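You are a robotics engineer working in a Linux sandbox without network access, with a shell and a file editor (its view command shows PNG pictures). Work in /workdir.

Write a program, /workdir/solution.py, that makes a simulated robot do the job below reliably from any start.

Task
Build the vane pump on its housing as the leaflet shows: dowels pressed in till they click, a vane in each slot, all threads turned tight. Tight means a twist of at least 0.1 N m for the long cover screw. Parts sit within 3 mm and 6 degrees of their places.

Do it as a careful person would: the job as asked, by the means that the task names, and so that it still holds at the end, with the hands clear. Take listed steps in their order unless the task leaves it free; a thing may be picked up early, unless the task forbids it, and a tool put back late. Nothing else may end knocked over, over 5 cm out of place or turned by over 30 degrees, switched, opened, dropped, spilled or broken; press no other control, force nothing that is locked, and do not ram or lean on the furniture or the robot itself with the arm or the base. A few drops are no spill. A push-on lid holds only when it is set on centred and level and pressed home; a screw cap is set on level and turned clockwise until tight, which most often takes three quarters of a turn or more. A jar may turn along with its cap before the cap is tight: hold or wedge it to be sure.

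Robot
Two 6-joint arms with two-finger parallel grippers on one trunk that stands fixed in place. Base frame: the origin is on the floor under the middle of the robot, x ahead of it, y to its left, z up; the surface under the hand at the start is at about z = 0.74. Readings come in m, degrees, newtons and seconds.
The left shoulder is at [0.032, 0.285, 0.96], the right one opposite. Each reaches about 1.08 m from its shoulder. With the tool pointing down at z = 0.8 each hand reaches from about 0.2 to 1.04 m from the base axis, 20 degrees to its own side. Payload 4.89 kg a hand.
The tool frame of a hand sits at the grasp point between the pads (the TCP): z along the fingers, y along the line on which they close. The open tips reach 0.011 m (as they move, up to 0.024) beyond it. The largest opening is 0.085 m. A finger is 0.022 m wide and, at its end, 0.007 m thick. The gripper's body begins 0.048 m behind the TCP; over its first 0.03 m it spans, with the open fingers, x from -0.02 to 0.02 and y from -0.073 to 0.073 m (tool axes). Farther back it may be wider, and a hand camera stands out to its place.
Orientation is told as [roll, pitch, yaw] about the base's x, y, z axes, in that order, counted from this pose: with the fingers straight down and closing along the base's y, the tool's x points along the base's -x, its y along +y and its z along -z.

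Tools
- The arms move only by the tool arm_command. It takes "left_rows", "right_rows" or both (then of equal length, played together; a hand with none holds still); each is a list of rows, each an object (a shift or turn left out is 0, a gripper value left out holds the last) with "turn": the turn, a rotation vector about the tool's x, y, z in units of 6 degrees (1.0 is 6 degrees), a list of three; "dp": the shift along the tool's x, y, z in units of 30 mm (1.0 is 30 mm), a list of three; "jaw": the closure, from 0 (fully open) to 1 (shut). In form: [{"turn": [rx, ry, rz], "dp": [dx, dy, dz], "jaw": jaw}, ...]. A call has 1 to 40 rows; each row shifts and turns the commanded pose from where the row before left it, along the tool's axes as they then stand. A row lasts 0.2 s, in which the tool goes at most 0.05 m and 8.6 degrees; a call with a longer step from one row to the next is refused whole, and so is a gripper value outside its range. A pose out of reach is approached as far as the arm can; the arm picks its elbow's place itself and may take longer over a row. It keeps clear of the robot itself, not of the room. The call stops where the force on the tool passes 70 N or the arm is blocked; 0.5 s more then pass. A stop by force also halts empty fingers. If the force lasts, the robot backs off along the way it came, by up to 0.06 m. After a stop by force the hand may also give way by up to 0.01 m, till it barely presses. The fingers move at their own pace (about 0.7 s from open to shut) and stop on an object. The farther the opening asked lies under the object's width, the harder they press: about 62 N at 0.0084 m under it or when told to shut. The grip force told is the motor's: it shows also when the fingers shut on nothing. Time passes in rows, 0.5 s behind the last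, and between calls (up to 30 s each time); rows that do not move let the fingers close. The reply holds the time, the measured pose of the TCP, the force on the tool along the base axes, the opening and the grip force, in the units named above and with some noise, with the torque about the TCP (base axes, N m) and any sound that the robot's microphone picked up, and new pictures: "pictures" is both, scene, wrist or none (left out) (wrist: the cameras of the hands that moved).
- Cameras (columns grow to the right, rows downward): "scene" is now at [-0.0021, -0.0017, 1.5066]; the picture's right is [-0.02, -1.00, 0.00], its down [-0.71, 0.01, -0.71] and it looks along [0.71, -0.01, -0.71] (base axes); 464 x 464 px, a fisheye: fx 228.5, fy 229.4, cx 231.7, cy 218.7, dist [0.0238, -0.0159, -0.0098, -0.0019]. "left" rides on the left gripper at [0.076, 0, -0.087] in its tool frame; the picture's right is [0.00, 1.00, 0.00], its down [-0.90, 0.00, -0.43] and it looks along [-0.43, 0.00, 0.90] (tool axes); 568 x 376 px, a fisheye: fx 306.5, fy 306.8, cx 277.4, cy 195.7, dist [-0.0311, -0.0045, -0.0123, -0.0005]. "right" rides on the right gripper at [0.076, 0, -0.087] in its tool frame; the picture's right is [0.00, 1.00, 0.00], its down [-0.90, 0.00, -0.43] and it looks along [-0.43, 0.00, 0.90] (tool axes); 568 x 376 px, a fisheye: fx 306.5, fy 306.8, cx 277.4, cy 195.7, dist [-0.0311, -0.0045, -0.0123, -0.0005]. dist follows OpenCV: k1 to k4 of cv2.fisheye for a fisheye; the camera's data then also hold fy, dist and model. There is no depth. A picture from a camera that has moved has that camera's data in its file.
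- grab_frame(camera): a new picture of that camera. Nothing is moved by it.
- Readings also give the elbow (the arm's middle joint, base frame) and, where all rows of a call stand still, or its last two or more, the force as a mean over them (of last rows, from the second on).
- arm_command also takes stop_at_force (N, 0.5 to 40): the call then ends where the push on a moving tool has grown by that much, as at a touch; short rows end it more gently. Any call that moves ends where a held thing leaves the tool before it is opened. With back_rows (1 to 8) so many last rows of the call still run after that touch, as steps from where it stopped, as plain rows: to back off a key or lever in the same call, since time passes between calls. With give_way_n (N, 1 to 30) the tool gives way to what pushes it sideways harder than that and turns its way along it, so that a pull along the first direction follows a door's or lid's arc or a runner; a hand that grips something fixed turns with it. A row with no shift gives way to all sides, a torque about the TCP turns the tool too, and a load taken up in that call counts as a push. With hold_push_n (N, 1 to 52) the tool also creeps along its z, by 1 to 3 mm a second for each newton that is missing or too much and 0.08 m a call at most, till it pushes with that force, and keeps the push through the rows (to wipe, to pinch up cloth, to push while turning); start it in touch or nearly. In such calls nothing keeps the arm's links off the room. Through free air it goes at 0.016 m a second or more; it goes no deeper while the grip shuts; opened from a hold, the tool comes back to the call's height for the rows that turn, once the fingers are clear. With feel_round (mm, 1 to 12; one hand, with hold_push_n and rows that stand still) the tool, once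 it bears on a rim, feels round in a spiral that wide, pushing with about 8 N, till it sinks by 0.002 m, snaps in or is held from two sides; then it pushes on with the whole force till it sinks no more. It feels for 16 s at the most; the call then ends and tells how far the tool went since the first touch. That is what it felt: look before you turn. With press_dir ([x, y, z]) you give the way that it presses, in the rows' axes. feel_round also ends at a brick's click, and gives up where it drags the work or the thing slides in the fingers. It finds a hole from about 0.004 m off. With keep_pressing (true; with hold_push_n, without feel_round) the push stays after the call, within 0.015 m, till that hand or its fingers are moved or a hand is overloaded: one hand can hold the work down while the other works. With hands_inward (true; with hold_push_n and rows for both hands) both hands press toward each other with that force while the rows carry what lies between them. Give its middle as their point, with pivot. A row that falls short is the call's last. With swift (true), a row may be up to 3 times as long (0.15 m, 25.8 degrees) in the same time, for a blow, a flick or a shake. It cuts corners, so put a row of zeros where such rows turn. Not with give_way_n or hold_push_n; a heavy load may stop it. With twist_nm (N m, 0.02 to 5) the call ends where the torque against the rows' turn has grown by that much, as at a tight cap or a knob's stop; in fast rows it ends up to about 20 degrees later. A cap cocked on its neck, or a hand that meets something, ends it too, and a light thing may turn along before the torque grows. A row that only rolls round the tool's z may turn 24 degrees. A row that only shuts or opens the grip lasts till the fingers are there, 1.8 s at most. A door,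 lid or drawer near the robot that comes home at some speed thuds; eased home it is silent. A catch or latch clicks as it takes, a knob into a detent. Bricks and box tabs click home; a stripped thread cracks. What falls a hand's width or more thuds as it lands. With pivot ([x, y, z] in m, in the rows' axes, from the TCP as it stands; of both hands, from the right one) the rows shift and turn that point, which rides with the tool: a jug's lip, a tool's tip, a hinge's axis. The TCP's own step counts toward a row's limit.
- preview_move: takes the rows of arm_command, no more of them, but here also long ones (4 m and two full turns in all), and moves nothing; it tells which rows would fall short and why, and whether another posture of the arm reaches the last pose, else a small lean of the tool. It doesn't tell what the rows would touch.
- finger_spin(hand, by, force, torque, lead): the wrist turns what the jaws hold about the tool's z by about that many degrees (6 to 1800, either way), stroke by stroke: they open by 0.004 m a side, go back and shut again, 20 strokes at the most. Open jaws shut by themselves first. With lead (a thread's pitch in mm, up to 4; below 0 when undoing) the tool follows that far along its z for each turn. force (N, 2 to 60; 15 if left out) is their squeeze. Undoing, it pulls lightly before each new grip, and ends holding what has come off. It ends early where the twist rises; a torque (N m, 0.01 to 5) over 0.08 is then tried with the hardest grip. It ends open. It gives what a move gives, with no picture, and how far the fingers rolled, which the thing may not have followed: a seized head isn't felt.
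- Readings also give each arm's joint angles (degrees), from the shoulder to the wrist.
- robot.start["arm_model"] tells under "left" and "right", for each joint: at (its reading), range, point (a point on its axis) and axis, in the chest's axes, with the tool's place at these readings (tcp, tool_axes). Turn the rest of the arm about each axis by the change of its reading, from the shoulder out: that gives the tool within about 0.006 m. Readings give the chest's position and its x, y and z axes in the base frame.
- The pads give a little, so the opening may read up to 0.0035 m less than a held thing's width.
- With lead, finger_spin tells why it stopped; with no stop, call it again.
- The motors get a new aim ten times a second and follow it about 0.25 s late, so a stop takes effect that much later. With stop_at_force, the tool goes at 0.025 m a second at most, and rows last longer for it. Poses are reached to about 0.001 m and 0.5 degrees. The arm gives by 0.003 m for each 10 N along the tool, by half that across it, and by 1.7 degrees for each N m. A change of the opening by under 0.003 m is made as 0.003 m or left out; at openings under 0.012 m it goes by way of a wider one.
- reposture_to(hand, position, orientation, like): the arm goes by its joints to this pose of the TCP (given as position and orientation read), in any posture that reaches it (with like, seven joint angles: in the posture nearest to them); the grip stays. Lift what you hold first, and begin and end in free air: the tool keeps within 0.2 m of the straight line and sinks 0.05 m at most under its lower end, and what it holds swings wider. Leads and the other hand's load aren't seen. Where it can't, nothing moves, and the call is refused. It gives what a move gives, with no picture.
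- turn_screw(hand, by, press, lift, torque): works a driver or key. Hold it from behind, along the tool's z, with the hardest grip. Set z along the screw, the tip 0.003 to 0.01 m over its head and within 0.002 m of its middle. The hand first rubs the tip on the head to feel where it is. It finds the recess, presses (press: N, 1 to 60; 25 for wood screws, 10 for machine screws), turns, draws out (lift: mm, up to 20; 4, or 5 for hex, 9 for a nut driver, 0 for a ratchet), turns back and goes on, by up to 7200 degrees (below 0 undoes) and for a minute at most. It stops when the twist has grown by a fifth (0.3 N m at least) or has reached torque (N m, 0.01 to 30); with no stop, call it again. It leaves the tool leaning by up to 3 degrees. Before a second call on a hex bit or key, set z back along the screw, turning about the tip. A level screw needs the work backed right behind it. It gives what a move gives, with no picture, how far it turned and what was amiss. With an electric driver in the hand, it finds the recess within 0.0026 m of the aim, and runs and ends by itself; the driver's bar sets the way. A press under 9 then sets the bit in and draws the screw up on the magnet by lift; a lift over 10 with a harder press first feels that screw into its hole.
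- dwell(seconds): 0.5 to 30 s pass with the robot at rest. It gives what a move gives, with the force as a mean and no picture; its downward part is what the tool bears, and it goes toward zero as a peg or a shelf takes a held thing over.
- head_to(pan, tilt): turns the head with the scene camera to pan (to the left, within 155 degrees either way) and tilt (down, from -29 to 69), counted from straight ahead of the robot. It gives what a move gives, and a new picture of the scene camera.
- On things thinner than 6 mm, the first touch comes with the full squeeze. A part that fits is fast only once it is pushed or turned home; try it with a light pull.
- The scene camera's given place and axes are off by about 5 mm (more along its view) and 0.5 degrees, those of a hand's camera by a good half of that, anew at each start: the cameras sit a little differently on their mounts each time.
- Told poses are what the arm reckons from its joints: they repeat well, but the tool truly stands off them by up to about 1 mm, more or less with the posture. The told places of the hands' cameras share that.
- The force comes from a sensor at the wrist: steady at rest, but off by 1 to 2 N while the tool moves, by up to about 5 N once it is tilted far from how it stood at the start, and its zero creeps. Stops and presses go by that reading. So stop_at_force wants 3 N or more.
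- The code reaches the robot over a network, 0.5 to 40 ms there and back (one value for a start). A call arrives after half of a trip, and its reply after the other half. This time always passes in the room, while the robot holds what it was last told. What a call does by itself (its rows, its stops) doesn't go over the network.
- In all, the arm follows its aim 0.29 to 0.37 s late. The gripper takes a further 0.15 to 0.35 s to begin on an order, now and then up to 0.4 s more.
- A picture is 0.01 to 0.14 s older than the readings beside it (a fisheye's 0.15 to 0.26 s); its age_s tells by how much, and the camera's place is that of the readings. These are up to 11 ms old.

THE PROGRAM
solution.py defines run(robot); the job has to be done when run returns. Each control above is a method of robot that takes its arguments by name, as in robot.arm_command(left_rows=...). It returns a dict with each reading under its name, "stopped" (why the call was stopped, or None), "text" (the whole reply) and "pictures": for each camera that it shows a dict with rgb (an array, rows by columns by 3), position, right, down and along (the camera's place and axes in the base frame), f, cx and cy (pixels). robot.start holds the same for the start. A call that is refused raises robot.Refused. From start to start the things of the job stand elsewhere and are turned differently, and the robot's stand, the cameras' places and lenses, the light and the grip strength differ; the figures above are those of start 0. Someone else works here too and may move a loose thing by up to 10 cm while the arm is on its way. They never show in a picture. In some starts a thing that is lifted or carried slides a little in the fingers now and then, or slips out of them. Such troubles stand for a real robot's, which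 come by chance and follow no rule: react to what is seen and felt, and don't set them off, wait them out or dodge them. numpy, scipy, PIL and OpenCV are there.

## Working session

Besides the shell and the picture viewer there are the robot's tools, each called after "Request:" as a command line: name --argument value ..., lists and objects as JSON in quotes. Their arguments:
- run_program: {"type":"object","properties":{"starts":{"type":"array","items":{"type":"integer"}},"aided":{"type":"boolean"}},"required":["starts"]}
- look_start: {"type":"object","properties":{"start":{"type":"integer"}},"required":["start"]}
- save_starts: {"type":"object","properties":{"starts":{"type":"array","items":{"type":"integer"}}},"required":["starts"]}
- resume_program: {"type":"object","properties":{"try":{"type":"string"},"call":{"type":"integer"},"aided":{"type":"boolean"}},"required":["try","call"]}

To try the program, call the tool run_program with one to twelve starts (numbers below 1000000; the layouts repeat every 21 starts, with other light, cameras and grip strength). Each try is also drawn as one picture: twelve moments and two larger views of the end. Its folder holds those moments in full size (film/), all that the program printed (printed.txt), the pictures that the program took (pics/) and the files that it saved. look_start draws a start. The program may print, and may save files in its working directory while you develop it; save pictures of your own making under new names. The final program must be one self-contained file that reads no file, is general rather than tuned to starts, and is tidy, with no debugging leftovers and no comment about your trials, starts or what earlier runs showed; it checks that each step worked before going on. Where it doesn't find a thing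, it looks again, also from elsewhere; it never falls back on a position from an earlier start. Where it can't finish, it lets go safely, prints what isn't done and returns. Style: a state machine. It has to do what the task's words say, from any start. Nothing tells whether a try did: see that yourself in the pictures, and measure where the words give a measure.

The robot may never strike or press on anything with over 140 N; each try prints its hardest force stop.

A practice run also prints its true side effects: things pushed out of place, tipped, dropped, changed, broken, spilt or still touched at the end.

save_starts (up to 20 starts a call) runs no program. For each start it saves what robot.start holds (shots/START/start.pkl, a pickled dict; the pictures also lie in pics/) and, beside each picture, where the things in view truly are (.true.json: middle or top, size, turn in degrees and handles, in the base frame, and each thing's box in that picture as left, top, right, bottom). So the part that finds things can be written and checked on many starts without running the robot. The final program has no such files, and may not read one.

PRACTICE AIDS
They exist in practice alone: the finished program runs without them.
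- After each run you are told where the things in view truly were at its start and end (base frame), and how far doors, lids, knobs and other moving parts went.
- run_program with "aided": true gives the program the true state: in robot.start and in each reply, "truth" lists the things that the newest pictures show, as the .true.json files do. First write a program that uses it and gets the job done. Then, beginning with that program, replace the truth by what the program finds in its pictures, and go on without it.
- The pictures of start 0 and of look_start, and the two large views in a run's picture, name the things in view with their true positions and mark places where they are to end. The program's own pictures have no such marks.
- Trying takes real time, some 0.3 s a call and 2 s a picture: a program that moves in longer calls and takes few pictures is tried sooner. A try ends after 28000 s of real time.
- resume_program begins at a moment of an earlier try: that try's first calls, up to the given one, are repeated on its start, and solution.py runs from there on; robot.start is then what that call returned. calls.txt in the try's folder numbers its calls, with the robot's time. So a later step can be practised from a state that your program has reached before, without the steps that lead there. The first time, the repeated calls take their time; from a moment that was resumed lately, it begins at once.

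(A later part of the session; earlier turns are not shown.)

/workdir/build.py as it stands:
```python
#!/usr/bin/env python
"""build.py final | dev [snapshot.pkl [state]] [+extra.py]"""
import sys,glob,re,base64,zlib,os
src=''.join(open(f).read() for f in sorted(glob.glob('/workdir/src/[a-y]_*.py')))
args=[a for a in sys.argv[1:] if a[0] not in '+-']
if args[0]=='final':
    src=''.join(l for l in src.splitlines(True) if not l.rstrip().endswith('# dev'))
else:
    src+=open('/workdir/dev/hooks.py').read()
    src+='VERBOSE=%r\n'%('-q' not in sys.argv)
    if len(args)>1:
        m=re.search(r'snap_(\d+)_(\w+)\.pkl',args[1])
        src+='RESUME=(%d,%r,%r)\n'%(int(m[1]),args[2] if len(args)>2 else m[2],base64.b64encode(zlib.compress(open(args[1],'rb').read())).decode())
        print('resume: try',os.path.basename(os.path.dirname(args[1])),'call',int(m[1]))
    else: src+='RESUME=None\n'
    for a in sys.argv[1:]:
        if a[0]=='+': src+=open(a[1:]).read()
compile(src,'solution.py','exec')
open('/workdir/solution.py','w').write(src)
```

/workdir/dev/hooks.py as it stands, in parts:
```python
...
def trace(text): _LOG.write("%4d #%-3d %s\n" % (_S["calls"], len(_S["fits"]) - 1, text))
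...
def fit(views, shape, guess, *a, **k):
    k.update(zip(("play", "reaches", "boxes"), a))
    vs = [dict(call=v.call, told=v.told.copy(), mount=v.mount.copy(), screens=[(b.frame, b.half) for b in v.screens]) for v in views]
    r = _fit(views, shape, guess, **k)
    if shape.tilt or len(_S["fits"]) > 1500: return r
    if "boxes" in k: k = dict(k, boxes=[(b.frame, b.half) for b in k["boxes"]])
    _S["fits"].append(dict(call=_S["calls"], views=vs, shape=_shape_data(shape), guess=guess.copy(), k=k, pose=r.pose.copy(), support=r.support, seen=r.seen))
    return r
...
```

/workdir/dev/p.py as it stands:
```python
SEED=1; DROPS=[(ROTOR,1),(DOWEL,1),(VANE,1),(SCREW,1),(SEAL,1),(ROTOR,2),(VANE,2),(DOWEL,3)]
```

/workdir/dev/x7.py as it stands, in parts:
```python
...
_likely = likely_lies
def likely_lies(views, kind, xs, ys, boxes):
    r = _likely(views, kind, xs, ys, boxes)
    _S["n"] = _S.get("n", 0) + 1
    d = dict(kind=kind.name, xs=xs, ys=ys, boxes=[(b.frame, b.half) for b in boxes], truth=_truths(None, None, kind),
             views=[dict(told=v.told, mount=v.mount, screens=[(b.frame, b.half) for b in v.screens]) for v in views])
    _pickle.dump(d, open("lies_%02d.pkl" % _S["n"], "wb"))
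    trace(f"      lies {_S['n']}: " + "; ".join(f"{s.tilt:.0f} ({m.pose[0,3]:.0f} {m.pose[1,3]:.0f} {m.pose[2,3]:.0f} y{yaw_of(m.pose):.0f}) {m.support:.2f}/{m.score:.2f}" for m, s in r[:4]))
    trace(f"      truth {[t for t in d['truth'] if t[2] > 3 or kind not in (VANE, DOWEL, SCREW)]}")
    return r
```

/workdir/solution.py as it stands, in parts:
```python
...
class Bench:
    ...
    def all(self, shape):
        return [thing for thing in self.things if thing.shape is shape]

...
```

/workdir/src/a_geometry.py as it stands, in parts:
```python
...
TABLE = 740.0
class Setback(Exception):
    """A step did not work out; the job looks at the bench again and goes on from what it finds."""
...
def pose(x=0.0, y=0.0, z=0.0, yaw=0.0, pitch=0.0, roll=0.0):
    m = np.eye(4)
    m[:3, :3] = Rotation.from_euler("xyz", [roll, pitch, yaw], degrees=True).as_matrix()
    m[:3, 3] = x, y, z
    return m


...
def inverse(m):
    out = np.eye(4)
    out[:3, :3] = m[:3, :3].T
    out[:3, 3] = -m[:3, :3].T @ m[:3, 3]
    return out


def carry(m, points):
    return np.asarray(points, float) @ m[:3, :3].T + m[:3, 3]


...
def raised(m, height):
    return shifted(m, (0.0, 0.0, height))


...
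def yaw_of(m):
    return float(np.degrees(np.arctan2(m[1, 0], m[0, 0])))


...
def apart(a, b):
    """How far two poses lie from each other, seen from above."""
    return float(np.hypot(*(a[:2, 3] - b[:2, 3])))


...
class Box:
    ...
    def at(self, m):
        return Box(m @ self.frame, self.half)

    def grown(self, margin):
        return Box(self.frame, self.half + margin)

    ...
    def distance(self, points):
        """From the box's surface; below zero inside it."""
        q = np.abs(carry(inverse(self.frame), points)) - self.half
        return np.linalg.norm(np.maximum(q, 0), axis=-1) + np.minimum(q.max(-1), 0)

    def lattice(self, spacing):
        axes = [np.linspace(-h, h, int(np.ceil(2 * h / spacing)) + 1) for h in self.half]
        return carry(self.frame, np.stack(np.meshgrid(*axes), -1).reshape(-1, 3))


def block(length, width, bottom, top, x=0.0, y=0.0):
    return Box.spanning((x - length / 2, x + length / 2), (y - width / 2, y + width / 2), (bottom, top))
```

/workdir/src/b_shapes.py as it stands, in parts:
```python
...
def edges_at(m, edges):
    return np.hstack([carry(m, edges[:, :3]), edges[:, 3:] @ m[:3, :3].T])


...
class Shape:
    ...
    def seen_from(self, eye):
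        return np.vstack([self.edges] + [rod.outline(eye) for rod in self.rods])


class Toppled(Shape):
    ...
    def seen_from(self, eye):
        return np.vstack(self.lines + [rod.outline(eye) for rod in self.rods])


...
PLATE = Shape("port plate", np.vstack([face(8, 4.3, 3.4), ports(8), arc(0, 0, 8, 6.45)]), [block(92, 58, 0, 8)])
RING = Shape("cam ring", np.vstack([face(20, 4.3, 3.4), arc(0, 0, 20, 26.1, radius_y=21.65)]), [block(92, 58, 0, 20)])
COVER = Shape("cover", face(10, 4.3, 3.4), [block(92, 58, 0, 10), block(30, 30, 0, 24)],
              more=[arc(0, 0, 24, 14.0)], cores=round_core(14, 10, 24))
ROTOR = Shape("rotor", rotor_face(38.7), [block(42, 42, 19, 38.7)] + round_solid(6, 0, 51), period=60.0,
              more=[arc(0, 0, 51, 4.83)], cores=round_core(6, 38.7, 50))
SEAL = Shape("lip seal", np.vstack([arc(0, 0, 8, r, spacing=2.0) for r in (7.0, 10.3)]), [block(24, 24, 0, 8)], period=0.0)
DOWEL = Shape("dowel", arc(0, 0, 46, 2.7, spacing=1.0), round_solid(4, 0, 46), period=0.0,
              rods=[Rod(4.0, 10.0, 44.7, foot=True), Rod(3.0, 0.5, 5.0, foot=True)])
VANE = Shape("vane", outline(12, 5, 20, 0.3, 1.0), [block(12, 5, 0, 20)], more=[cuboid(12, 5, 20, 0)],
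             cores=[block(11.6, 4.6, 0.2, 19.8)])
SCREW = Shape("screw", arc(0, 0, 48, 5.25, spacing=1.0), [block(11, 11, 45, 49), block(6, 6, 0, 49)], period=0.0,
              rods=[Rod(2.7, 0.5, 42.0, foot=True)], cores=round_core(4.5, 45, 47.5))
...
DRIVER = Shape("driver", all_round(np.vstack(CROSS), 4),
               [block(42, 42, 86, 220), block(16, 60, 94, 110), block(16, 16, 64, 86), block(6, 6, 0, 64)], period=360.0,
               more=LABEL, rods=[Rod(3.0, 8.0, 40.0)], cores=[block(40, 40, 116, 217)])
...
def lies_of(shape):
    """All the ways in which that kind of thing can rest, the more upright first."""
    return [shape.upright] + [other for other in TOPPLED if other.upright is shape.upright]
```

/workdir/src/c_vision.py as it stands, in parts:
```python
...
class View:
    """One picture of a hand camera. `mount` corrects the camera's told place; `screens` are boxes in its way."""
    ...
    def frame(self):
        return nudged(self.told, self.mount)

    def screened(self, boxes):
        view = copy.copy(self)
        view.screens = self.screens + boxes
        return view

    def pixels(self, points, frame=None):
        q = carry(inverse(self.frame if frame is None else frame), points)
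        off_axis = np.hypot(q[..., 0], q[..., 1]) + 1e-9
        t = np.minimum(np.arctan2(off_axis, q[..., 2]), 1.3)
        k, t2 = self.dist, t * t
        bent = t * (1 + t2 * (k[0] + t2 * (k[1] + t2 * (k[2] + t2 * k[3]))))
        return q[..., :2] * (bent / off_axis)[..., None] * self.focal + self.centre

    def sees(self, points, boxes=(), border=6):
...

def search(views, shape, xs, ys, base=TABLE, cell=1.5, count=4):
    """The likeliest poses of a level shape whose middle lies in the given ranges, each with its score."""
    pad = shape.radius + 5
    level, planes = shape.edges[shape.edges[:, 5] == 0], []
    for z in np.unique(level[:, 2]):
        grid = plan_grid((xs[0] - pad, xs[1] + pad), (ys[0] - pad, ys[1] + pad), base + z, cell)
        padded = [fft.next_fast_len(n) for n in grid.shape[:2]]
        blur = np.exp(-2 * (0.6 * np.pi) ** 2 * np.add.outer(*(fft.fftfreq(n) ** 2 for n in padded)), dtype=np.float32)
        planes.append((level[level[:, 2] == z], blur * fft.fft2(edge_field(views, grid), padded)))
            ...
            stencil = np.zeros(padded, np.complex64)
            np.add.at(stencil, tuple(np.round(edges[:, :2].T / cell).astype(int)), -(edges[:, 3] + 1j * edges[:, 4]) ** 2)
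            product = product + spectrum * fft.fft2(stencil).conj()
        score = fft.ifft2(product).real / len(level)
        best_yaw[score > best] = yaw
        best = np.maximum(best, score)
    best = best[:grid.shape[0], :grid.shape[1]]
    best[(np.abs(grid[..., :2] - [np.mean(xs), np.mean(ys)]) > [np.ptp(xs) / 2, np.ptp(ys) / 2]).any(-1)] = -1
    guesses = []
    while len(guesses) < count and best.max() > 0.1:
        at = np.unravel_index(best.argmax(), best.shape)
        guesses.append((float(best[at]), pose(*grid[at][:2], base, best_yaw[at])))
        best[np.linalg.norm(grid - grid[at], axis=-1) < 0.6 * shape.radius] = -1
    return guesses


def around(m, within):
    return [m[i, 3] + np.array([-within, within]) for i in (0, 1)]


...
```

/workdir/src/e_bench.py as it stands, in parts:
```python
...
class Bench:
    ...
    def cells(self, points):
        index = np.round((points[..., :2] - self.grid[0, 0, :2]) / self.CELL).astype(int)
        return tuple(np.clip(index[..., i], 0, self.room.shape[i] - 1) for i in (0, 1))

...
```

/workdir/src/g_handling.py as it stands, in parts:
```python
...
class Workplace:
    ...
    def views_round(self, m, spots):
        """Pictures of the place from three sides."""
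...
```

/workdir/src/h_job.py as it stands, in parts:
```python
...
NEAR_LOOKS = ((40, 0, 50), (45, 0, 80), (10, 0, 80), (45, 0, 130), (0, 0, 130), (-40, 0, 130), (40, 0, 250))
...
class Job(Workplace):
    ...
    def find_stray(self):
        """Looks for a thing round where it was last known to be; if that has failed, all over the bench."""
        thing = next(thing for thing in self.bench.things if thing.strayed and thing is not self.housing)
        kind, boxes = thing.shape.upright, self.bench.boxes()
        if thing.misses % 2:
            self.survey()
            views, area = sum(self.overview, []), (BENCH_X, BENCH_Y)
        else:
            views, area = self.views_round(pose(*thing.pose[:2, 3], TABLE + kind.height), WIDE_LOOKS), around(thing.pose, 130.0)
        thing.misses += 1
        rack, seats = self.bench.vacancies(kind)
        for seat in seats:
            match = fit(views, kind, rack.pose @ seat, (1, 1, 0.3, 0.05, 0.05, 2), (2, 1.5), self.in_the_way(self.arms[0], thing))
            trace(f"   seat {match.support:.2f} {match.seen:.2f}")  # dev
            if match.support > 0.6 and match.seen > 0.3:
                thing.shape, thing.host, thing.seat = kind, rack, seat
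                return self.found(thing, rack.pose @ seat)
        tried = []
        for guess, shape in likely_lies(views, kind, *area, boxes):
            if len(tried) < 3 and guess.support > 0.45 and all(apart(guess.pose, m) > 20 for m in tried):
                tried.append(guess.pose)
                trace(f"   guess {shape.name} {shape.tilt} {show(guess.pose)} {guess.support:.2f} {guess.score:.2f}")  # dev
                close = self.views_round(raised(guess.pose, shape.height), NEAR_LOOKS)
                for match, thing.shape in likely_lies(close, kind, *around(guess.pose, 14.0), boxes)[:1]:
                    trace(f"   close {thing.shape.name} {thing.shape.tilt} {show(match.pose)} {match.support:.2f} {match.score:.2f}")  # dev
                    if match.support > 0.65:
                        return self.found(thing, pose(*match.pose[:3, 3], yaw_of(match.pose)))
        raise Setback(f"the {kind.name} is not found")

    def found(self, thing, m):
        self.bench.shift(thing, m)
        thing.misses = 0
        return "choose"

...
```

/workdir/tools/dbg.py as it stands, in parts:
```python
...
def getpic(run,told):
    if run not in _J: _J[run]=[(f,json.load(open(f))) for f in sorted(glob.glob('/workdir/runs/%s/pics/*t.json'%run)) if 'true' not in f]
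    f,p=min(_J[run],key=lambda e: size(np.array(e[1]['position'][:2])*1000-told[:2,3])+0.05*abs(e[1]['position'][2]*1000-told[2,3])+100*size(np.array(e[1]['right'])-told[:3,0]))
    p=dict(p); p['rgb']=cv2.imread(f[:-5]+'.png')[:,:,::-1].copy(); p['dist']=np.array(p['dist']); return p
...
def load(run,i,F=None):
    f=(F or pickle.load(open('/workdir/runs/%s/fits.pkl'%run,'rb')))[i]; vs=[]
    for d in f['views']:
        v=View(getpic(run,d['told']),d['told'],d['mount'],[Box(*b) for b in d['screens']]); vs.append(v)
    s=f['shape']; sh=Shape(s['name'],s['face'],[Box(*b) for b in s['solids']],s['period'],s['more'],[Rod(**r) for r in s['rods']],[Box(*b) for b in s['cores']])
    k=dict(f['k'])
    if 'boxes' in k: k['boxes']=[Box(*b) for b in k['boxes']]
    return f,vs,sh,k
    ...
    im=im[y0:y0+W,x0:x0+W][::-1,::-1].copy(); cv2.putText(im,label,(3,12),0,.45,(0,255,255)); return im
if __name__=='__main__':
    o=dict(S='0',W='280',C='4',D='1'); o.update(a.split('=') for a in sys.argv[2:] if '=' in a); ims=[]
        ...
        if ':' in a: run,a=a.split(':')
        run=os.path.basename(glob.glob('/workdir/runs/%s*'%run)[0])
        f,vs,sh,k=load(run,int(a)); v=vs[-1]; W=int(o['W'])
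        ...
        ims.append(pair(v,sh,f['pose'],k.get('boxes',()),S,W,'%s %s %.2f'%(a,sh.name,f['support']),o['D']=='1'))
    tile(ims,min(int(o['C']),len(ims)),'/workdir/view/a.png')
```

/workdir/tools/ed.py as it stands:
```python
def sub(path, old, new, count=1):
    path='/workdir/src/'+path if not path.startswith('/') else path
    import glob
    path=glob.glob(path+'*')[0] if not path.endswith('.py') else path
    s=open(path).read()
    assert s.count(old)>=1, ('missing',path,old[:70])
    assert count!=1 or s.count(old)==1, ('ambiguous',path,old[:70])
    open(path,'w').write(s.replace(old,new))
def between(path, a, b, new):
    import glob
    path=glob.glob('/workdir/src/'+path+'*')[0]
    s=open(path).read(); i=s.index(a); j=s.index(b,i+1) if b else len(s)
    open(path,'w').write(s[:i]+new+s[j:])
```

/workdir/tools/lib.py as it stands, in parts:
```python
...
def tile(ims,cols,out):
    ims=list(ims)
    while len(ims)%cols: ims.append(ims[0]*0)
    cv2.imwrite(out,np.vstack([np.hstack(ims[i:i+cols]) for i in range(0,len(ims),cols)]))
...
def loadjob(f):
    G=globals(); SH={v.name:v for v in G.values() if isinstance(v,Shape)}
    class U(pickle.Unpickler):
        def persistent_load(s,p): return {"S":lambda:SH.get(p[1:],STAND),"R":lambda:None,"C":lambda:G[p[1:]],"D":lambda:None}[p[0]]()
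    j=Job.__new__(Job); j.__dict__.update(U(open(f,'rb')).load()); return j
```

Request:
resume_program --try "033_start9" --call 86 --aided true

```text
start 9: the program ran to its end; ended at 785 s after 244 calls; force stops 0; side effects: none; picture: runs/037_start9/film.png
truly, at the start (base frame, m): vane pump housing middle [0.779, -0.058, 0.757], turned -59.0 degrees; lip seal middle [0.773, 0.107, 0.744], turned -157.0 degrees; bronze port plate middle [0.917, 0.007, 0.744], turned 50.0 degrees; cam ring middle [0.833, 0.401, 0.75], turned -144.0 degrees; slotted rotor middle [1.014, 0.345, 0.765], turned -19.0 degrees; carbon vane middle [0.89, -0.18, 0.754], turned 0.0 degrees; carbon vane middle [0.89, -0.22, 0.754], turned 0.0 degrees; carbon vane middle [0.89, -0.26, 0.754], turned 0.0 degrees; carbon vane middle [0.93, -0.18, 0.754], turned 0.0 degrees; carbon vane middle [0.93, -0.22, 0.754], turned 0.0 degrees; carbon vane middle [0.93, -0.26, 0.754], turned 0.0 degrees; vane pump cover middle [0.779, -0.268, 0.752], turned 101.0 degrees; stepped dowel middle [0.92, 0.258, 0.776], turned -90.0 degrees; stepped dowel middle [0.92, 0.224, 0.776], turned -90.0 degrees; long cover screw middle [0.92, -0.33, 0.768], turned -90.0 degrees; long cover screw middle [0.92, -0.37, 0.768], turned -90.0 degrees
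truly, at the end (base frame, m): vane pump housing middle [0.74, -0.05, 0.757], turned -90.0 degrees; lip seal middle [0.773, 0.107, 0.744], turned -157.0 degrees; bronze port plate middle [0.917, 0.007, 0.744], turned 50.0 degrees; cam ring middle [0.833, 0.401, 0.75], turned -144.0 degrees; slotted rotor middle [1.05, 0.335, 0.761], turned 77.0 degrees; vane pump cover middle [0.779, -0.268, 0.752], turned 101.0 degrees; stepped dowel middle [0.92, 0.258, 0.776], turned -90.0 degrees; stepped dowel middle [0.92, 0.224, 0.776], turned -90.0 degrees; electric cross screwdriver middle [0.9, -0.471, 0.899], turned 0.0 degrees; cam rings carton middle [1.26, 0.39, 0.785], turned -93.0 degrees; way bar (green end pushed in: it drives in; red: o middle [0.9, -0.475, 0.848], slid to 0.005 (shut -0.005, open 0.005)
truly, parts that move: way bar (green end pushed in: it drives in; red: o slides from -5 (shut) to 5 (open) mm: 5 at the start, 5 to 5 on the way, 5 at the end
find_stray: the rotor is not found
find_stray: the rotor is not found
find_stray: the rotor is not found
find_stray: the rotor is not found
find_stray: the rotor is not found
find_stray: the rotor is not found
find_stray: the rotor is not found
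```

```bash
cd /workdir; grep -v "settle\|in hand\| locate \|  over " runs/037_start9/log.txt | head -90 | cut -c1-220
```

```text
  86 #-1  == drop  t=0 cpu=0
  86 #-1  -- DROP rotor row 1 from (1013.6 345.0 740.0 y42.9 l0.0)
  86 #-1     plan left take (1007.7 344.7 806.8 y2.9 l14.0) put (734.5 -49.4 886.8 y-10.1 l14.0)
  93 #1      gripped rotor opening 11.6 48.2 N off [-0.35  0.    0.13 -0.    0.2   0.  ] F [-0.4  0.9  0.6]
  95 #1         [arm_command] None heard: thud
  95 #1   == find_stray  t=183 cpu=1
 101 #6         lies 1: 90 (1050 335 740 y-10) 0.62/0.31; 51 (842 379 760 y96) 0.48/0.22; 141 (856 401 760 y88) 0.45/0.23; 141 (1064 333 740 y-28) 0.43/0.24
 101 #6         truth [([1050, 335, 761], 77.0, 90)]
 101 #6      guess toppled rotor 90.0 (1049.9 335.3 740.0 y-10.5 l0.0) 0.62 0.31
 107 #7         lies 2: 90 (1050 335 740 y-13) 0.62/0.34; 90 (1051 336 740 y168) 0.35/0.34; 141 (1063 333 740 y-31) 0.35/0.20; 0 (1045 334 740 y40) 0.35/0.15
 107 #7         truth [([1050, 335, 761], 77.0, 90)]
 107 #7      close toppled rotor 90.0 (1050.3 334.9 739.9 y-12.7 l0.0) 0.62 0.34
 107 #7      guess toppled rotor 51.0 (841.5 379.4 760.0 y96.4 l0.0) 0.48 0.22
 113 #7         lies 3: 51 (833 392 760 y99) 0.20/0.27; 90 (834 393 760 y122) 0.19/0.13; 90 (831 393 740 y-71) 0.18/0.14; 90 (834 393 760 y-58) 0.18/0.13
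 113 #7         truth [([1050, 335, 761], 77.0, 90)]
 113 #7      close toppled rotor 51.0 (832.5 392.3 760.0 y99.0 l0.0) 0.20 0.27
 113 #7      guess toppled rotor 141.4 (855.7 401.2 760.0 y88.2 l0.0) 0.45 0.23
 119 #7         lies 4: 90 (853 406 740 y-140) 0.23/0.19; 90 (853 406 740 y39) 0.22/0.19; 90 (846 414 760 y-57) 0.18/0.13; 141 (854 412 760 y45) 0.17/0.15
 119 #7         truth [([1050, 335, 761], 77.0, 90)]
 119 #7      close toppled rotor 90.0 (853.0 406.3 740.0 y-139.8 l0.0) 0.23 0.19
 119 #7   !! find_stray: the rotor is not found
 119 #7   == recover  t=244 cpu=16
 119 #7   == find_stray  t=244 cpu=16
 146 #11        lies 5: 90 (1077 -153 740 y-73) 0.53/0.23; 90 (1065 -102 740 y102) 0.52/0.24; 90 (1065 -101 740 y-76) 0.51/0.24; 51 (728 -54 773 y-102) 0.50/0.14
 146 #11        truth [([1050, 335, 761], 77.0, 90)]
 146 #11     guess toppled rotor 90.0 (1076.8 -152.9 740.0 y-73.1 l0.0) 0.53 0.23
 152 #12        lies 6: 141 (1091 -157 740 y-3) 0.44/0.24; 90 (1088 -140 740 y-70) 0.34/0.17; 51 (1088 -154 740 y-67) 0.32/0.15; 141 (1079 -165 740 y-32) 0.28/0.12
 152 #12        truth [([1050, 335, 761], 77.0, 90)]
 152 #12     close toppled rotor 141.4 (1090.9 -157.3 740.0 y-3.0 l0.0) 0.44 0.24
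 152 #12     guess toppled rotor 90.0 (1064.9 -102.0 740.0 y101.5 l0.0) 0.52 0.24
 158 #14        lies 7: 51 (1075 -95 740 y94) 0.35/0.14; 141 (1073 -107 740 y70) 0.35/0.16; 141 (1073 -91 740 y-88) 0.34/0.19; 90 (1065 -100 740 y95) 0.29/0.27
 158 #14        truth [([1050, 335, 761], 77.0, 90)]
 158 #14     close toppled rotor 51.0 (1075.0 -94.8 740.0 y94.0 l0.0) 0.35 0.14
 158 #14     guess toppled rotor 51.0 (728.5 -54.5 773.0 y-101.7 l0.0) 0.50 0.14
 164 #14        lies 8: 51 (727 -64 774 y77) 0.34/0.20; 51 (729 -44 774 y-51) 0.30/0.16; 141 (740 -44 773 y31) 0.29/0.16; 51 (728 -64 773 y75) 0.26/0.21
 164 #14        truth [([1050, 335, 761], 77.0, 90)]
 164 #14     close toppled rotor 51.0 (726.9 -63.5 774.0 y77.1 l0.0) 0.34 0.20
 164 #14  !! find_stray: the rotor is not found
 164 #14  == recover  t=359 cpu=147
 164 #14  == find_stray  t=359 cpu=147
 171 #19        lies 9: 90 (1050 336 740 y-8) 0.60/0.32; 141 (854 401 760 y99) 0.55/0.22; 51 (841 380 760 y95) 0.51/0.21; 0 (1042 331 740 y47) 0.51/0.17
 171 #19        truth [([1050, 335, 761], 77.0, 90)]
 171 #19     guess toppled rotor 90.0 (1049.6 335.7 740.0 y-7.7 l0.0) 0.60 0.32
 177 #20        lies 10: 90 (1050 335 740 y-13) 0.61/0.34; 0 (1045 335 740 y42) 0.43/0.15; 90 (1050 335 740 y171) 0.37/0.34; 141 (1045 338 740 y-179) 0.33/0.16
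 177 #20        truth [([1050, 335, 761], 77.0, 90)]
 177 #20     close toppled rotor 90.0 (1050.3 335.1 739.8 y-13.2 l0.0) 0.61 0.34
 177 #20     guess toppled rotor 141.4 (854.1 400.6 760.0 y99.1 l0.0) 0.55 0.22
 183 #20        lies 11: 90 (854 406 740 y38) 0.25/0.19; 90 (853 406 740 y-140) 0.23/0.19; 141 (853 411 760 y46) 0.17/0.16; 90 (840 398 740 y111) 0.17/0.10
 183 #20        truth [([1050, 335, 761], 77.0, 90)]
 183 #20     close toppled rotor 90.0 (854.1 406.4 740.0 y37.5 l0.0) 0.25 0.19
 183 #20     guess toppled rotor 51.0 (841.2 379.8 760.0 y95.0 l0.0) 0.51 0.21
 189 #20        lies 12: 141 (830 394 760 y42) 0.22/0.27; 90 (835 394 760 y134) 0.22/0.13; 51 (833 392 760 y100) 0.20/0.27; 90 (831 393 740 y-73) 0.18/0.16
 189 #20        truth [([1050, 335, 761], 77.0, 90)]
 189 #20     close toppled rotor 141.4 (830.3 394.4 760.0 y42.4 l0.0) 0.22 0.27
 189 #20  !! find_stray: the rotor is not found
 189 #20  == recover  t=427 cpu=164
 189 #20  == find_stray  t=427 cpu=164
 216 #23        lies 13: 90 (831 397 740 y26) 0.52/0.28; 90 (1065 -101 740 y-80) 0.47/0.25; 90 (1064 -101 740 y100) 0.47/0.25; 51 (916 7 740 y-171) 0.47/0.22
 216 #23        truth [([1050, 335, 761], 77.0, 90)]
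 216 #23     guess toppled rotor 90.0 (830.5 397.3 739.9 y25.9 l0.0) 0.52 0.28
 222 #23        lies 14: 90 (833 401 740 y33) 0.35/0.26; 90 (833 401 740 y-148) 0.32/0.26; 90 (832 400 760 y-142) 0.22/0.15; 51 (833 399 760 y-160) 0.21/0.27
 222 #23        truth [([1050, 335, 761], 77.0, 90)]
 222 #23     close toppled rotor 90.0 (833.0 400.8 740.0 y33.1 l0.0) 0.35 0.26
 222 #23     guess toppled rotor 90.0 (1064.6 -100.9 740.1 y-79.6 l0.0) 0.47 0.25
 229 #25        lies 15: 141 (1074 -91 740 y-87) 0.34/0.19; 51 (1075 -95 740 y92) 0.33/0.15; 141 (1070 -105 740 y-113) 0.32/0.15; 90 (1077 -93 740 y98) 0.29/0.19
 229 #25        truth [([1050, 335, 761], 77.0, 90)]
 229 #25     close toppled rotor 141.4 (1073.8 -90.9 740.0 y-87.3 l0.0) 0.34 0.19
 229 #25     guess toppled rotor 51.0 (915.7 6.8 740.0 y-171.5 l0.0) 0.47 0.22
 236 #25        lies 16: 141 (923 19 740 y9) 0.23/0.17; 90 (903 -8 740 y50) 0.23/0.14; 51 (913 21 748 y-112) 0.22/0.19; 51 (929 19 740 y-170) 0.22/0.15
 236 #25        truth [([1050, 335, 761], 77.0, 90)]
 236 #25     close toppled rotor 141.4 (923.3 18.5 740.0 y9.2 l0.0) 0.23 0.17
 236 #25  !! find_stray: the rotor is not found
 236 #25  == recover  t=548 cpu=289
 236 #25  == find_stray  t=548 cpu=289
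 242 #31        lies 17: 90 (1050 335 740 y-11) 0.61/0.31; 141 (855 401 760 y97) 0.51/0.23; 51 (841 380 760 y90) 0.50/0.20; 0 (1042 331 740 y49) 0.43/0.18
 242 #31        truth [([1050, 335, 761], 77.0, 90)]
 242 #31     guess toppled rotor 90.0 (1049.8 334.6 740.0 y-11.5 l0.0) 0.61 0.31
 248 #32        lies 18: 90 (1050 335 740 y-13) 0.62/0.35; 90 (1050 335 740 y168) 0.41/0.35; 141 (1063 333 740 y-33) 0.37/0.22; 0 (1040 329 740 y16) 0.36/0.14
 248 #32        truth [([1050, 335, 761], 77.0, 90)]
 248 #32     close toppled rotor 90.0 (1050.1 334.9 740.0 y-12.6 l0.0) 0.62 0.35
 248 #32     guess toppled rotor 141.4 (854.8 400.6 760.0 y97.2 l0.0) 0.51 0.23
 254 #32        lies 19: 90 (854 406 740 y-143) 0.25/0.19; 90 (854 406 740 y35) 0.24/0.19; 90 (848 412 760 y-57) 0.17/0.13; 90 (866 415 740 y-145) 0.16/0.13
 254 #32        truth [([1050, 335, 761], 77.0, 90)]
 254 #32     close toppled rotor 90.0 (853.6 405.9 740.0 y-142.5 l0.0) 0.25 0.19
 254 #32     guess toppled rotor 51.0 (840.8 380.1 760.0 y90.2 l0.0) 0.50 0.20
 260 #32        lies 20: 90 (835 393 760 y134) 0.24/0.13; 141 (830 394 760 y48) 0.24/0.28; 51 (833 393 760 y98) 0.23/0.27; 90 (831 394 740 y-73) 0.18/0.15
 260 #32        truth [([1050, 335, 761], 77.0, 90)]
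 260 #32     close toppled rotor 90.0 (834.6 393.4 760.0 y134.4 l0.0) 0.24 0.13
 260 #32  !! find_stray: the rotor is not found
 260 #32  == recover  t=614 cpu=305
```

```bash
cd /workdir/tools; cat > lies.py <<'EOF'
"""lies.py run:n ... : reruns likely_lies, overlays the best"""
from dbg import *
KINDS={s.name:s for s in (ROTOR,SEAL,DOWEL,VANE,SCREW,PLATE,RING,COVER,DRIVER)}
def loadlies(run,n):
    run=os.path.basename(glob.glob('/workdir/runs/%s*'%run)[0])
    d=pickle.load(open('/workdir/runs/%s/lies_%02d.pkl'%(run,int(n)),'rb'))
    vs=[View(getpic(run,v['told']),v['told'],v['mount'],[Box(*b) for b in v['screens']]) for v in d['views']]
    j=loadjob(sorted(glob.glob('/workdir/runs/%s/snap_*find_stray.pkl'%run))[0])
    return vs,KINDS[d['kind']],d['xs'],d['ys'],[Box(*b) for b in d['boxes']],d['truth'],j.bench
def draw(v,sh,m,W=250,label=''):
    E=edges_at(m,sh.seen_from(carry(inverse(m),v.frame[:3,3]))); E=E[v.sees(E[:,:3],[c.at(m) for c in sh.cores])]
    q=v.pixels(E[:,:3]); c=v.pixels(carry(m,(0,0,sh.height/2)))
    S=float(np.clip(W/1.5/max(np.ptp(q,axis=0).max(),10),1,7)) if len(q) else 3
    M=np.array([[S,0,W/2-S*c[0]],[0,S,W/2-S*c[1]]]); im=cv2.warpAffine((255*(v.rgb.clip(0,255)/255)**0.75).astype(np.uint8)[:,:,::-1],M,(W,W),flags=cv2.INTER_CUBIC)
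    if len(q):
        uv,n,f=v.trace(E,2.5); ok=f&(np.abs(((uv-q)*n).sum(1))<1.6)
        for p,o in zip(q,ok): cv2.circle(im,tuple(np.round((M[:,:2]@p+M[:,2])*16).astype(int)),14,(0,255,0) if o else (0,0,255),-1,cv2.LINE_AA,4)
    cv2.putText(im,label,(3,12),0,.4,(0,255,255)); return im
if __name__=='__main__':
    ims=[]
    for a in sys.argv[1:]:
        vs,kind,xs,ys,boxes,truth,bench=loadlies(*a.split(':')); t=time.time()
        r=likely_lies(vs,kind,xs,ys,boxes,*([bench] if likely_lies.__code__.co_argcount>5 else []))
        print(a,'%.1fs'%(time.time()-t),"; ".join(f"{s.tilt:.0f}/{s.height:.0f} ({m.pose[0,3]:.0f} {m.pose[1,3]:.0f} {m.pose[2,3]:.0f} y{yaw_of(m.pose):.0f}) {m.support:.2f}/{m.score:.2f}" for m,s in r[:4]),[t for t in truth if t[2]>3])
        if r: ims+=[draw(v,r[0][1],r[0][0].pose,label=a) for v in vs[:3]]
    tile(ims,min(6,len(ims)),'/workdir/view/a.png')
EOF
python lies.py 037:2 037:1
```

```text
037:2 0.9s 90/42 (1050 335 740 y-12) 0.53/0.32; 51/45 (1059 333 740 y155) 0.39/0.12; 0/51 (1044 334 740 y41) 0.36/0.14; 141/47 (1063 333 740 y-31) 0.35/0.20 [([1050, 335, 761], 77.0, 90)]
037:1 5.3s 90/42 (1050 335 740 y-10) 0.62/0.31; 51/45 (842 379 760 y96) 0.48/0.22; 141/47 (856 401 760 y88) 0.45/0.23; 141/47 (1064 333 740 y-28) 0.43/0.24 [([1050, 335, 761], 77.0, 90)]
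```

View /workdir/view/a.png

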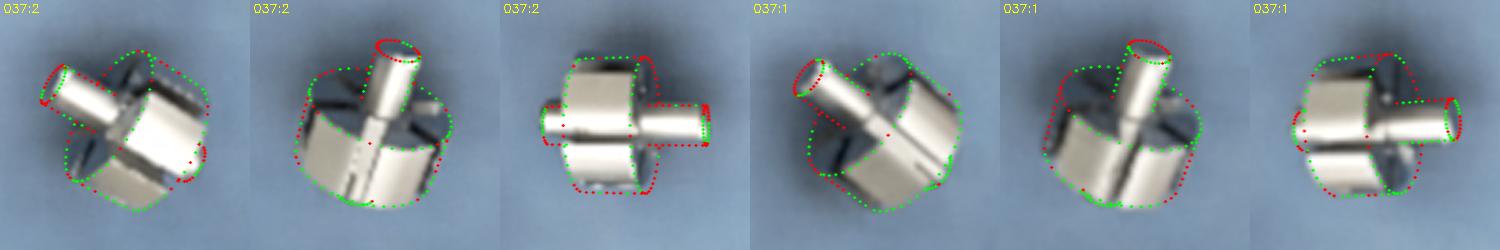

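```bash
cd /workdir/tools; python - <<'EOF'
from ed import *
between('f_','def likely_lies',None,'''def likely_lies(views, kind, xs, ys, bench):
    """How a stray thing may rest in that area, on the bench or on another thing: (match, shape), the best first."""
    boxes = bench.boxes()
    views = [view.screened([box.grown(np.array([2.0, 2.0, -0.5])) for box in boxes]) for view in views]
    grounds = [block(np.ptp(xs), np.ptp(ys), 0.0, TABLE, np.mean(xs), np.mean(ys))]
    grounds += [box for box in boxes if box.half[:2].min() > 12]
    found = []
    for ground, shape in itertools.product(grounds, lies_of(kind)):
        corners = ground.lattice(1e4)
        low, high = np.maximum(corners.min(0)[:2], (xs[0], ys[0])), np.minimum(corners.max(0)[:2], (xs[1], ys[1]))
        if (high - low).min() < 3:
            continue
        inside = np.vstack([box.lattice(6.0) for box in shape.cores or shape.solids])
        cell = max((high - low).max() / 700, min(shape.radius / 18, 1.5), 0.7)

        def possible(points):
            return (ground.distance(points) < 1) & (bench.top[bench.cells(points)] > 0)

        for score, guess in search(views, shape, *zip(low, high), corners[:, 2].max(), cell, 3, possible):
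            if all(box.distance(carry(guess, inside)).min() > -4.5 for box in boxes if box is not ground):
                for turn in (0, 180) if shape.period == 360 else (0,):
                    match = fit(views, shape, guess @ pose(yaw=turn), (3, 3, 0.3, 0.05, 0.05, 6), (3, 2, 1.5))
                    match.score = score  # dev
                    found.append((match, shape))
    return sorted((entry for entry in found if entry[0].seen > 0.4), key=lambda entry: -entry[0].support)
''')
sub('c_','base=TABLE, cell=1.5, count=4):','base=TABLE, cell=1.5, count=4, possible=None):')
sub('c_','''    guesses = []
    while''','''    if possible:
        best[~possible(grid * (1, 1, 0) + (0, 0, base))] = -1
    guesses = []
    while''')
sub('h_','kind, boxes = thing.shape.upright, self.bench.boxes()','kind = thing.shape.upright')
between('h_','        tried = []\n','    def found','''        tried, sightings = [], []
        for guess, shape in likely_lies(views, kind, *area, self.bench):
            if len(tried) < 3 and guess.support > 0.4 and all(apart(guess.pose, m) > 20 for m in tried):
                tried.append(guess.pose)
                close = self.views_round(raised(guess.pose, shape.height), NEAR_LOOKS)
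                sightings += likely_lies(close, kind, *around(guess.pose, 14.0), self.bench)[:1]
                if sightings and sightings[-1][0].support > 0.6:
                    break
        for match, shape in sorted(sightings, key=lambda entry: -entry[0].support):
            if match.support > 0.45:
                thing.shape = shape
                return self.found(thing, pose(*match.pose[:3, 3], yaw_of(match.pose)))
        raise Setback(f"the {kind.name} is not found")

''')
sub('/workdir/dev/x7.py','''def likely_lies(views, kind, xs, ys, boxes):
    r = _likely(views, kind, xs, ys, boxes)''','''def likely_lies(views, kind, xs, ys, bench):
    r = _likely(views, kind, xs, ys, bench); boxes = bench.boxes()''')
sub('/workdir/tools/lies.py',"r=likely_lies(vs,kind,xs,ys,boxes,*([bench] if likely_lies.__code__.co_argcount>5 else []))","bench.boxes=lambda: boxes; r=likely_lies(vs,kind,xs,ys,bench)")
EOF
python lies.py 037:1 037:5 037:13; cd ..; ./build.py dev runs/033_start9/snap_0086_set_seal.pkl drop +dev/p.py +dev/x7.py
```

```text
037:1 5.5s 90/42 (1050 335 740 y-10) 0.62/0.31; 51/45 (842 379 760 y96) 0.48/0.22; 141/47 (856 401 760 y88) 0.45/0.23; 141/47 (1064 333 740 y-28) 0.43/0.24 [([1050, 335, 761], 77.0, 90)]
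037:5 88.7s 90/42 (1077 -153 740 y-73) 0.53/0.23; 90/42 (1065 -102 740 y102) 0.52/0.24; 90/42 (1065 -101 740 y-76) 0.51/0.24; 51/45 (728 -54 773 y-102) 0.50/0.14 [([1050, 335, 761], 77.0, 90)]
037:13 87.3s 90/42 (1065 -101 740 y-80) 0.47/0.25; 90/42 (1064 -101 740 y100) 0.47/0.25; 51/45 (916 7 740 y-171) 0.47/0.22; 90/42 (727 -42 773 y-90) 0.45/0.11 [([1050, 335, 761], 77.0, 90)]
resume: try 033_start9 call 86
```

```bash
cd /workdir/tools; python - <<'EOF'
from ed import *
between('f_','    found = []\n    for ground, shape',None,'''    found = []
    for ground, shape in itertools.product(grounds, lies_of(kind)):
        corners = ground.lattice(1e4)
        low, high = np.maximum(corners.min(0)[:2], (xs[0], ys[0])), np.minimum(corners.max(0)[:2], (xs[1], ys[1]))
        if (high - low).min() < 3:
            continue

        def possible(points):
            free = np.all([box.distance(points + (0, 0, 1.5)) > 1 for box in boxes], 0)
            return free & (ground.distance(points) < 1) & (bench.top[bench.cells(points)] > 10)

        span = (high - low).max()
        cell = max(span / 700, min(shape.radius / 18, 1.5), 0.7)
        for score, guess in search(views, shape, *zip(low, high), corners[:, 2].max(), cell, 2 + span // 150, possible):
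            for turn in (0, 180) if shape.period == 360 else (0,):
                match = fit(views, shape, guess @ pose(yaw=turn), (3, 3, 0.3, 0.05, 0.05, 6), (3, 2, 1.5))
                match.score = score  # dev
                found.append((match, shape))
    return sorted((entry for entry in found if entry[0].seen > 0.4), key=lambda entry: -entry[0].support)
''')
EOF
python lies.py 037:1 037:5 ; cd ..; ./build.py dev runs/033_start9/snap_0086_set_seal.pkl drop +dev/p.py +dev/x7.py
```

```text
037:1 6.4s 90/42 (1050 335 740 y-10) 0.62/0.31; 51/45 (842 379 760 y96) 0.48/0.22; 141/47 (856 401 760 y88) 0.45/0.23; 141/47 (1064 333 740 y-28) 0.43/0.24 [([1050, 335, 761], 77.0, 90)]
037:5 96.3s 90/42 (1050 335 740 y-13) 0.67/0.22; 141/47 (1049 335 740 y-5) 0.64/0.20; 51/45 (1055 332 740 y150) 0.61/0.12; 90/42 (1053 335 740 y168) 0.59/0.22 [([1050, 335, 761], 77.0, 90)]
resume: try 033_start9 call 86
```

Request:
resume_program --try "033_start9" --call 86 --aided true

```text
start 9: the program ran to its end; ended at 679 s after 258 calls; force stops 0; side effects: none; picture: runs/038_start9/film.png
truly, at the start (base frame, m): vane pump housing middle [0.779, -0.058, 0.757], turned -59.0 degrees; lip seal middle [0.773, 0.107, 0.744], turned -157.0 degrees; bronze port plate middle [0.917, 0.007, 0.744], turned 50.0 degrees; cam ring middle [0.833, 0.401, 0.75], turned -144.0 degrees; slotted rotor middle [1.014, 0.345, 0.765], turned -19.0 degrees; carbon vane middle [0.89, -0.18, 0.754], turned 0.0 degrees; carbon vane middle [0.89, -0.22, 0.754], turned 0.0 degrees; carbon vane middle [0.89, -0.26, 0.754], turned 0.0 degrees; carbon vane middle [0.93, -0.18, 0.754], turned 0.0 degrees; carbon vane middle [0.93, -0.22, 0.754], turned 0.0 degrees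; carbon vane middle [0.93, -0.26, 0.754], turned 0.0 degrees; vane pump cover middle [0.779, -0.268, 0.752], turned 101.0 degrees; stepped dowel middle [0.92, 0.258, 0.776], turned -90.0 degrees; stepped dowel middle [0.92, 0.224, 0.776], turned -90.0 degrees; long cover screw middle [0.92, -0.33, 0.768], turned -90.0 degrees; long cover screw middle [0.92, -0.37, 0.768], turned -90.0 degrees
truly, at the end (base frame, m): vane pump housing middle [0.74, -0.05, 0.757], turned -90.0 degrees; lip seal middle [0.773, 0.107, 0.744], turned -157.0 degrees; bronze port plate middle [0.917, 0.007, 0.744], turned 50.0 degrees; cam ring middle [0.833, 0.401, 0.75], turned -144.0 degrees; slotted rotor middle [0.8, 0.259, 0.766], turned 9.0 degrees; carbon vane middle [0.89, -0.18, 0.754], turned 0.0 degrees; carbon vane middle [0.89, -0.22, 0.754], turned 0.0 degrees; carbon vane middle [0.89, -0.26, 0.754], turned 0.0 degrees; carbon vane middle [0.93, -0.18, 0.754], turned 0.0 degrees; carbon vane middle [0.93, -0.22, 0.754], turned 0.0 degrees; carbon vane middle [0.93, -0.26, 0.754], turned 0.0 degrees; vane pump cover middle [0.779, -0.268, 0.752], turned 101.0 degrees; stepped dowel middle [0.92, 0.258, 0.776], turned -90.0 degrees; stepped dowel middle [0.894, 0.144, 0.744], turned -2.0 degrees; long cover screw middle [0.92, -0.33, 0.768], turned -90.0 degrees; long cover screw middle [0.92, -0.37, 0.768], turned -90.0 degrees
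truly, parts that move: way bar (green end pushed in: it drives in; red: o slides from -5 (shut) to 5 (open) mm: 5 at the start, 5 to 5 on the way, 5 at the end
find_stray: the rotor is not found
stand_up: the toppled dowel is out of reach
stand_up: the toppled dowel is out of reach
stand_up: the toppled dowel is out of reach
stand_up: the toppled dowel is out of reach
stand_up: the toppled dowel is out of reach
stand_up: the toppled dowel is out of reach
stand_up: the toppled dowel is out of reach
```

```bash
cd /workdir; grep -v "settle\|in hand\| locate \|  over \|== \| plan \|truth \[\]" runs/038_start9/log.txt | head -70 | cut -c1-200
```

```text
  86 #-1  -- DROP rotor row 1 from (1013.6 345.0 740.0 y42.9 l0.0)
  96 #1      gripped rotor opening 11.6 47.2 N off [-0.21  0.    0.1   0.    0.2   0.  ] F [-0.1  1.   0.4]
  98 #1         [arm_command] None heard: thud
 104 #7         lies 1: 141 (854 401 760 y97) 0.50/0.23; 90 (889 302 740 y180) 0.36/0.17; 0 (862 388 760 y15) 0.35/0.15; 51 (840 395 760 y-96) 0.32/0.30
 104 #7         truth [([1137, 331, 760], 7.0, 51)]
 110 #7         lies 2: 141 (852 410 760 y-128) 0.19/0.15; 90 (846 413 760 y-59) 0.17/0.14; 141 (852 411 760 y52) 0.16/0.15; 51 (841 398 760 y127) 0.15/0.21
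 110 #7         truth [([1137, 331, 760], 7.0, 51)]
 110 #7   !! find_stray: the rotor is not found
 137 #11        lies 3: 51 (1136 331 740 y171) 0.74/0.17; 90 (1139 333 740 y-178) 0.61/0.20; 51 (1159 341 740 y177) 0.61/0.14; 141 (1127 334 740 y23) 0.60/0.16
 137 #11        truth [([1137, 331, 760], 7.0, 51)]
 143 #13        lies 4: 51 (1138 332 740 y175) 0.70/0.23; 141 (1150 326 740 y3) 0.47/0.21; 0 (1149 334 740 y5) 0.43/0.16; 141 (1148 342 740 y1) 0.43/0.20
 143 #13        truth [([1137, 331, 760], 7.0, 51)]
 143 #13     FOUND toppled rotor 51.0 [1137.9  332.   760. ] yaw 175 host None truth [([1137, 331, 760], 7.0, 51)]
 143 #13     turn to 0.0 left take (1104.2 335.1 784.2 y-5.2 l40.0) put (797.5 260.0 807.0 y-0.0 l11.0)
 148 #13     gripped toppled rotor opening 11.9 49.1 N off [ 0.43 -0.    0.37 -0.   -0.1  -0.  ] F [-1.1  1.2  0.7]
 154 #13  -- DROP dowel row 1 from (917.9 224.6 753.0 y88.8 l0.0)
 160 #15     gripped dowel opening 8.1 50.0 N off [-0.19 -0.    0.48 -0.    0.2   0.  ] F [-0.1 -0.3  0.8]
 168 #16     seat 0.26 0.86
 168 #27        lies 5: 0 (745 14 773 y0) 0.59/0.42; 90 (741 1 773 y-0) 0.59/0.30; 90 (741 1 773 y178) 0.59/0.30; 90 (776 -10 747 y94) 0.55/0.34
 168 #27        truth [([894, 144, 744], -2.0, 90)]
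 174 #33        lies 6: 90 (756 8 747 y-7) 0.55/0.17; 90 (756 8 747 y173) 0.49/0.17; 90 (739 8 773 y83) 0.34/0.20; 90 (739 8 773 y-93) 0.32/0.20
 174 #33        truth [([894, 144, 744], -2.0, 90)]
 181 #35        lies 7: 90 (776 -15 747 y-90) 0.26/0.33; 90 (776 -16 747 y90) 0.25/0.33; 90 (768 -24 774 y82) 0.17/0.22; 90 (766 -5 774 y122) 0.16/0.16
 181 #35        truth [([894, 144, 744], -2.0, 90)]
 187 #39        lies 8: 90 (704 -13 747 y86) 0.44/0.36; 90 (704 -13 747 y-93) 0.43/0.36; 90 (723 8 747 y14) 0.36/0.17; 90 (724 8 747 y-167) 0.29/0.17
 187 #39        truth [([894, 144, 744], -2.0, 90)]
 187 #39     FOUND toppled dowel 90.0 [755.8   8.4 751. ] yaw -7 host None truth [([894, 144, 744], -2.0, 90)]
 187 #39  !! stand_up: the toppled dowel is out of reach
 214 #39     housing: 0.66 of [0.66 0.21 0.19]
 214 #40     lip seal: 0.85 of [0.85 0.29 0.28]
 214 #41     port plate: 0.85 of [0.85 0.65 0.42]
 214 #42     cam ring: 0.86 of [0.86 0.4  0.37]
 214 #43     rotor: 0.68 of [0.68 0.1  0.08]
 214 #44     cover: 0.74 of [0.74 0.71 0.47]
 214 #45     dowel rack: 0.75 of [0.75 0.26 0.26]
 214 #46     vane rack: 0.82 of [0.82 0.41 0.38]
 214 #47     screw rack: 0.71 of [0.71 0.31 0.3 ]
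 214 #48     driver votes 4.1 at 910 -476 [0.38]
 214 #48     housing (740.5 -50.5 740.0 y89.8 l0.0)
 214 #48     lip seal (772.8 106.8 740.0 y-0.0 l0.0)
 214 #48     port plate (916.7 6.1 740.0 y49.6 l0.0)
 214 #48     cam ring (833.0 400.0 740.0 y35.9 l0.0)
 214 #48     rotor (800.3 258.8 740.0 y8.8 l0.0)
 214 #48     cover (778.6 -267.6 740.0 y101.3 l0.0)
 214 #48     dowel rack (918.7 269.8 740.0 y90.0 l0.0)
 214 #48     vane rack (909.2 -220.2 740.0 y90.0 l0.0)
 214 #48     screw rack (919.6 -350.3 740.0 y90.0 l0.0)
 214 #48     driver's stand (898.8 -469.2 740.0 y0.0 l0.0)
 214 #48  !! stand_up: the toppled dowel is out of reach
 240 #48     housing: 0.63 of [0.63 0.21 0.21]
 240 #49     lip seal: 0.84 of [0.84 0.28 0.28]
 240 #50     port plate: 0.87 of [0.87 0.66 0.4 ]
 240 #51     cam ring: 0.90 of [0.9  0.42 0.39]
 240 #52     rotor: 0.71 of [0.71 0.1  0.09]
 240 #53     cover: 0.78 of [0.78 0.7  0.41]
 240 #54     dowel rack: 0.89 of [0.89 0.33 0.25]
 240 #55     vane rack: 0.86 of [0.86 0.41 0.36]
 240 #56     screw rack: 0.77 of [0.77 0.3  0.27]
 240 #57     driver votes 7.2 at 906 -472 [0.35]
 240 #57     housing (740.4 -50.6 740.0 y90.0 l0.0)
 240 #57     lip seal (773.0 106.7 740.0 y0.0 l0.0)
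 240 #57     port plate (916.9 5.8 740.0 y49.6 l0.0)
 240 #57     cam ring (833.3 400.2 740.0 y35.2 l0.0)
 240 #57     rotor (800.6 259.2 740.0 y8.2 l0.0)
 240 #57     cover (779.0 -267.8 740.0 y101.2 l0.0)
 240 #57     dowel rack (919.5 270.0 740.0 y90.1 l0.0)
 240 #57     vane rack (909.4 -220.4 740.0 y89.9 l0.0)
 240 #57     screw rack (919.6 -350.2 740.0 y90.1 l0.0)
 240 #57     driver's stand (899.3 -469.7 740.0 y0.0 l0.0)
 240 #57  !! stand_up: the toppled dowel is out of reach
```

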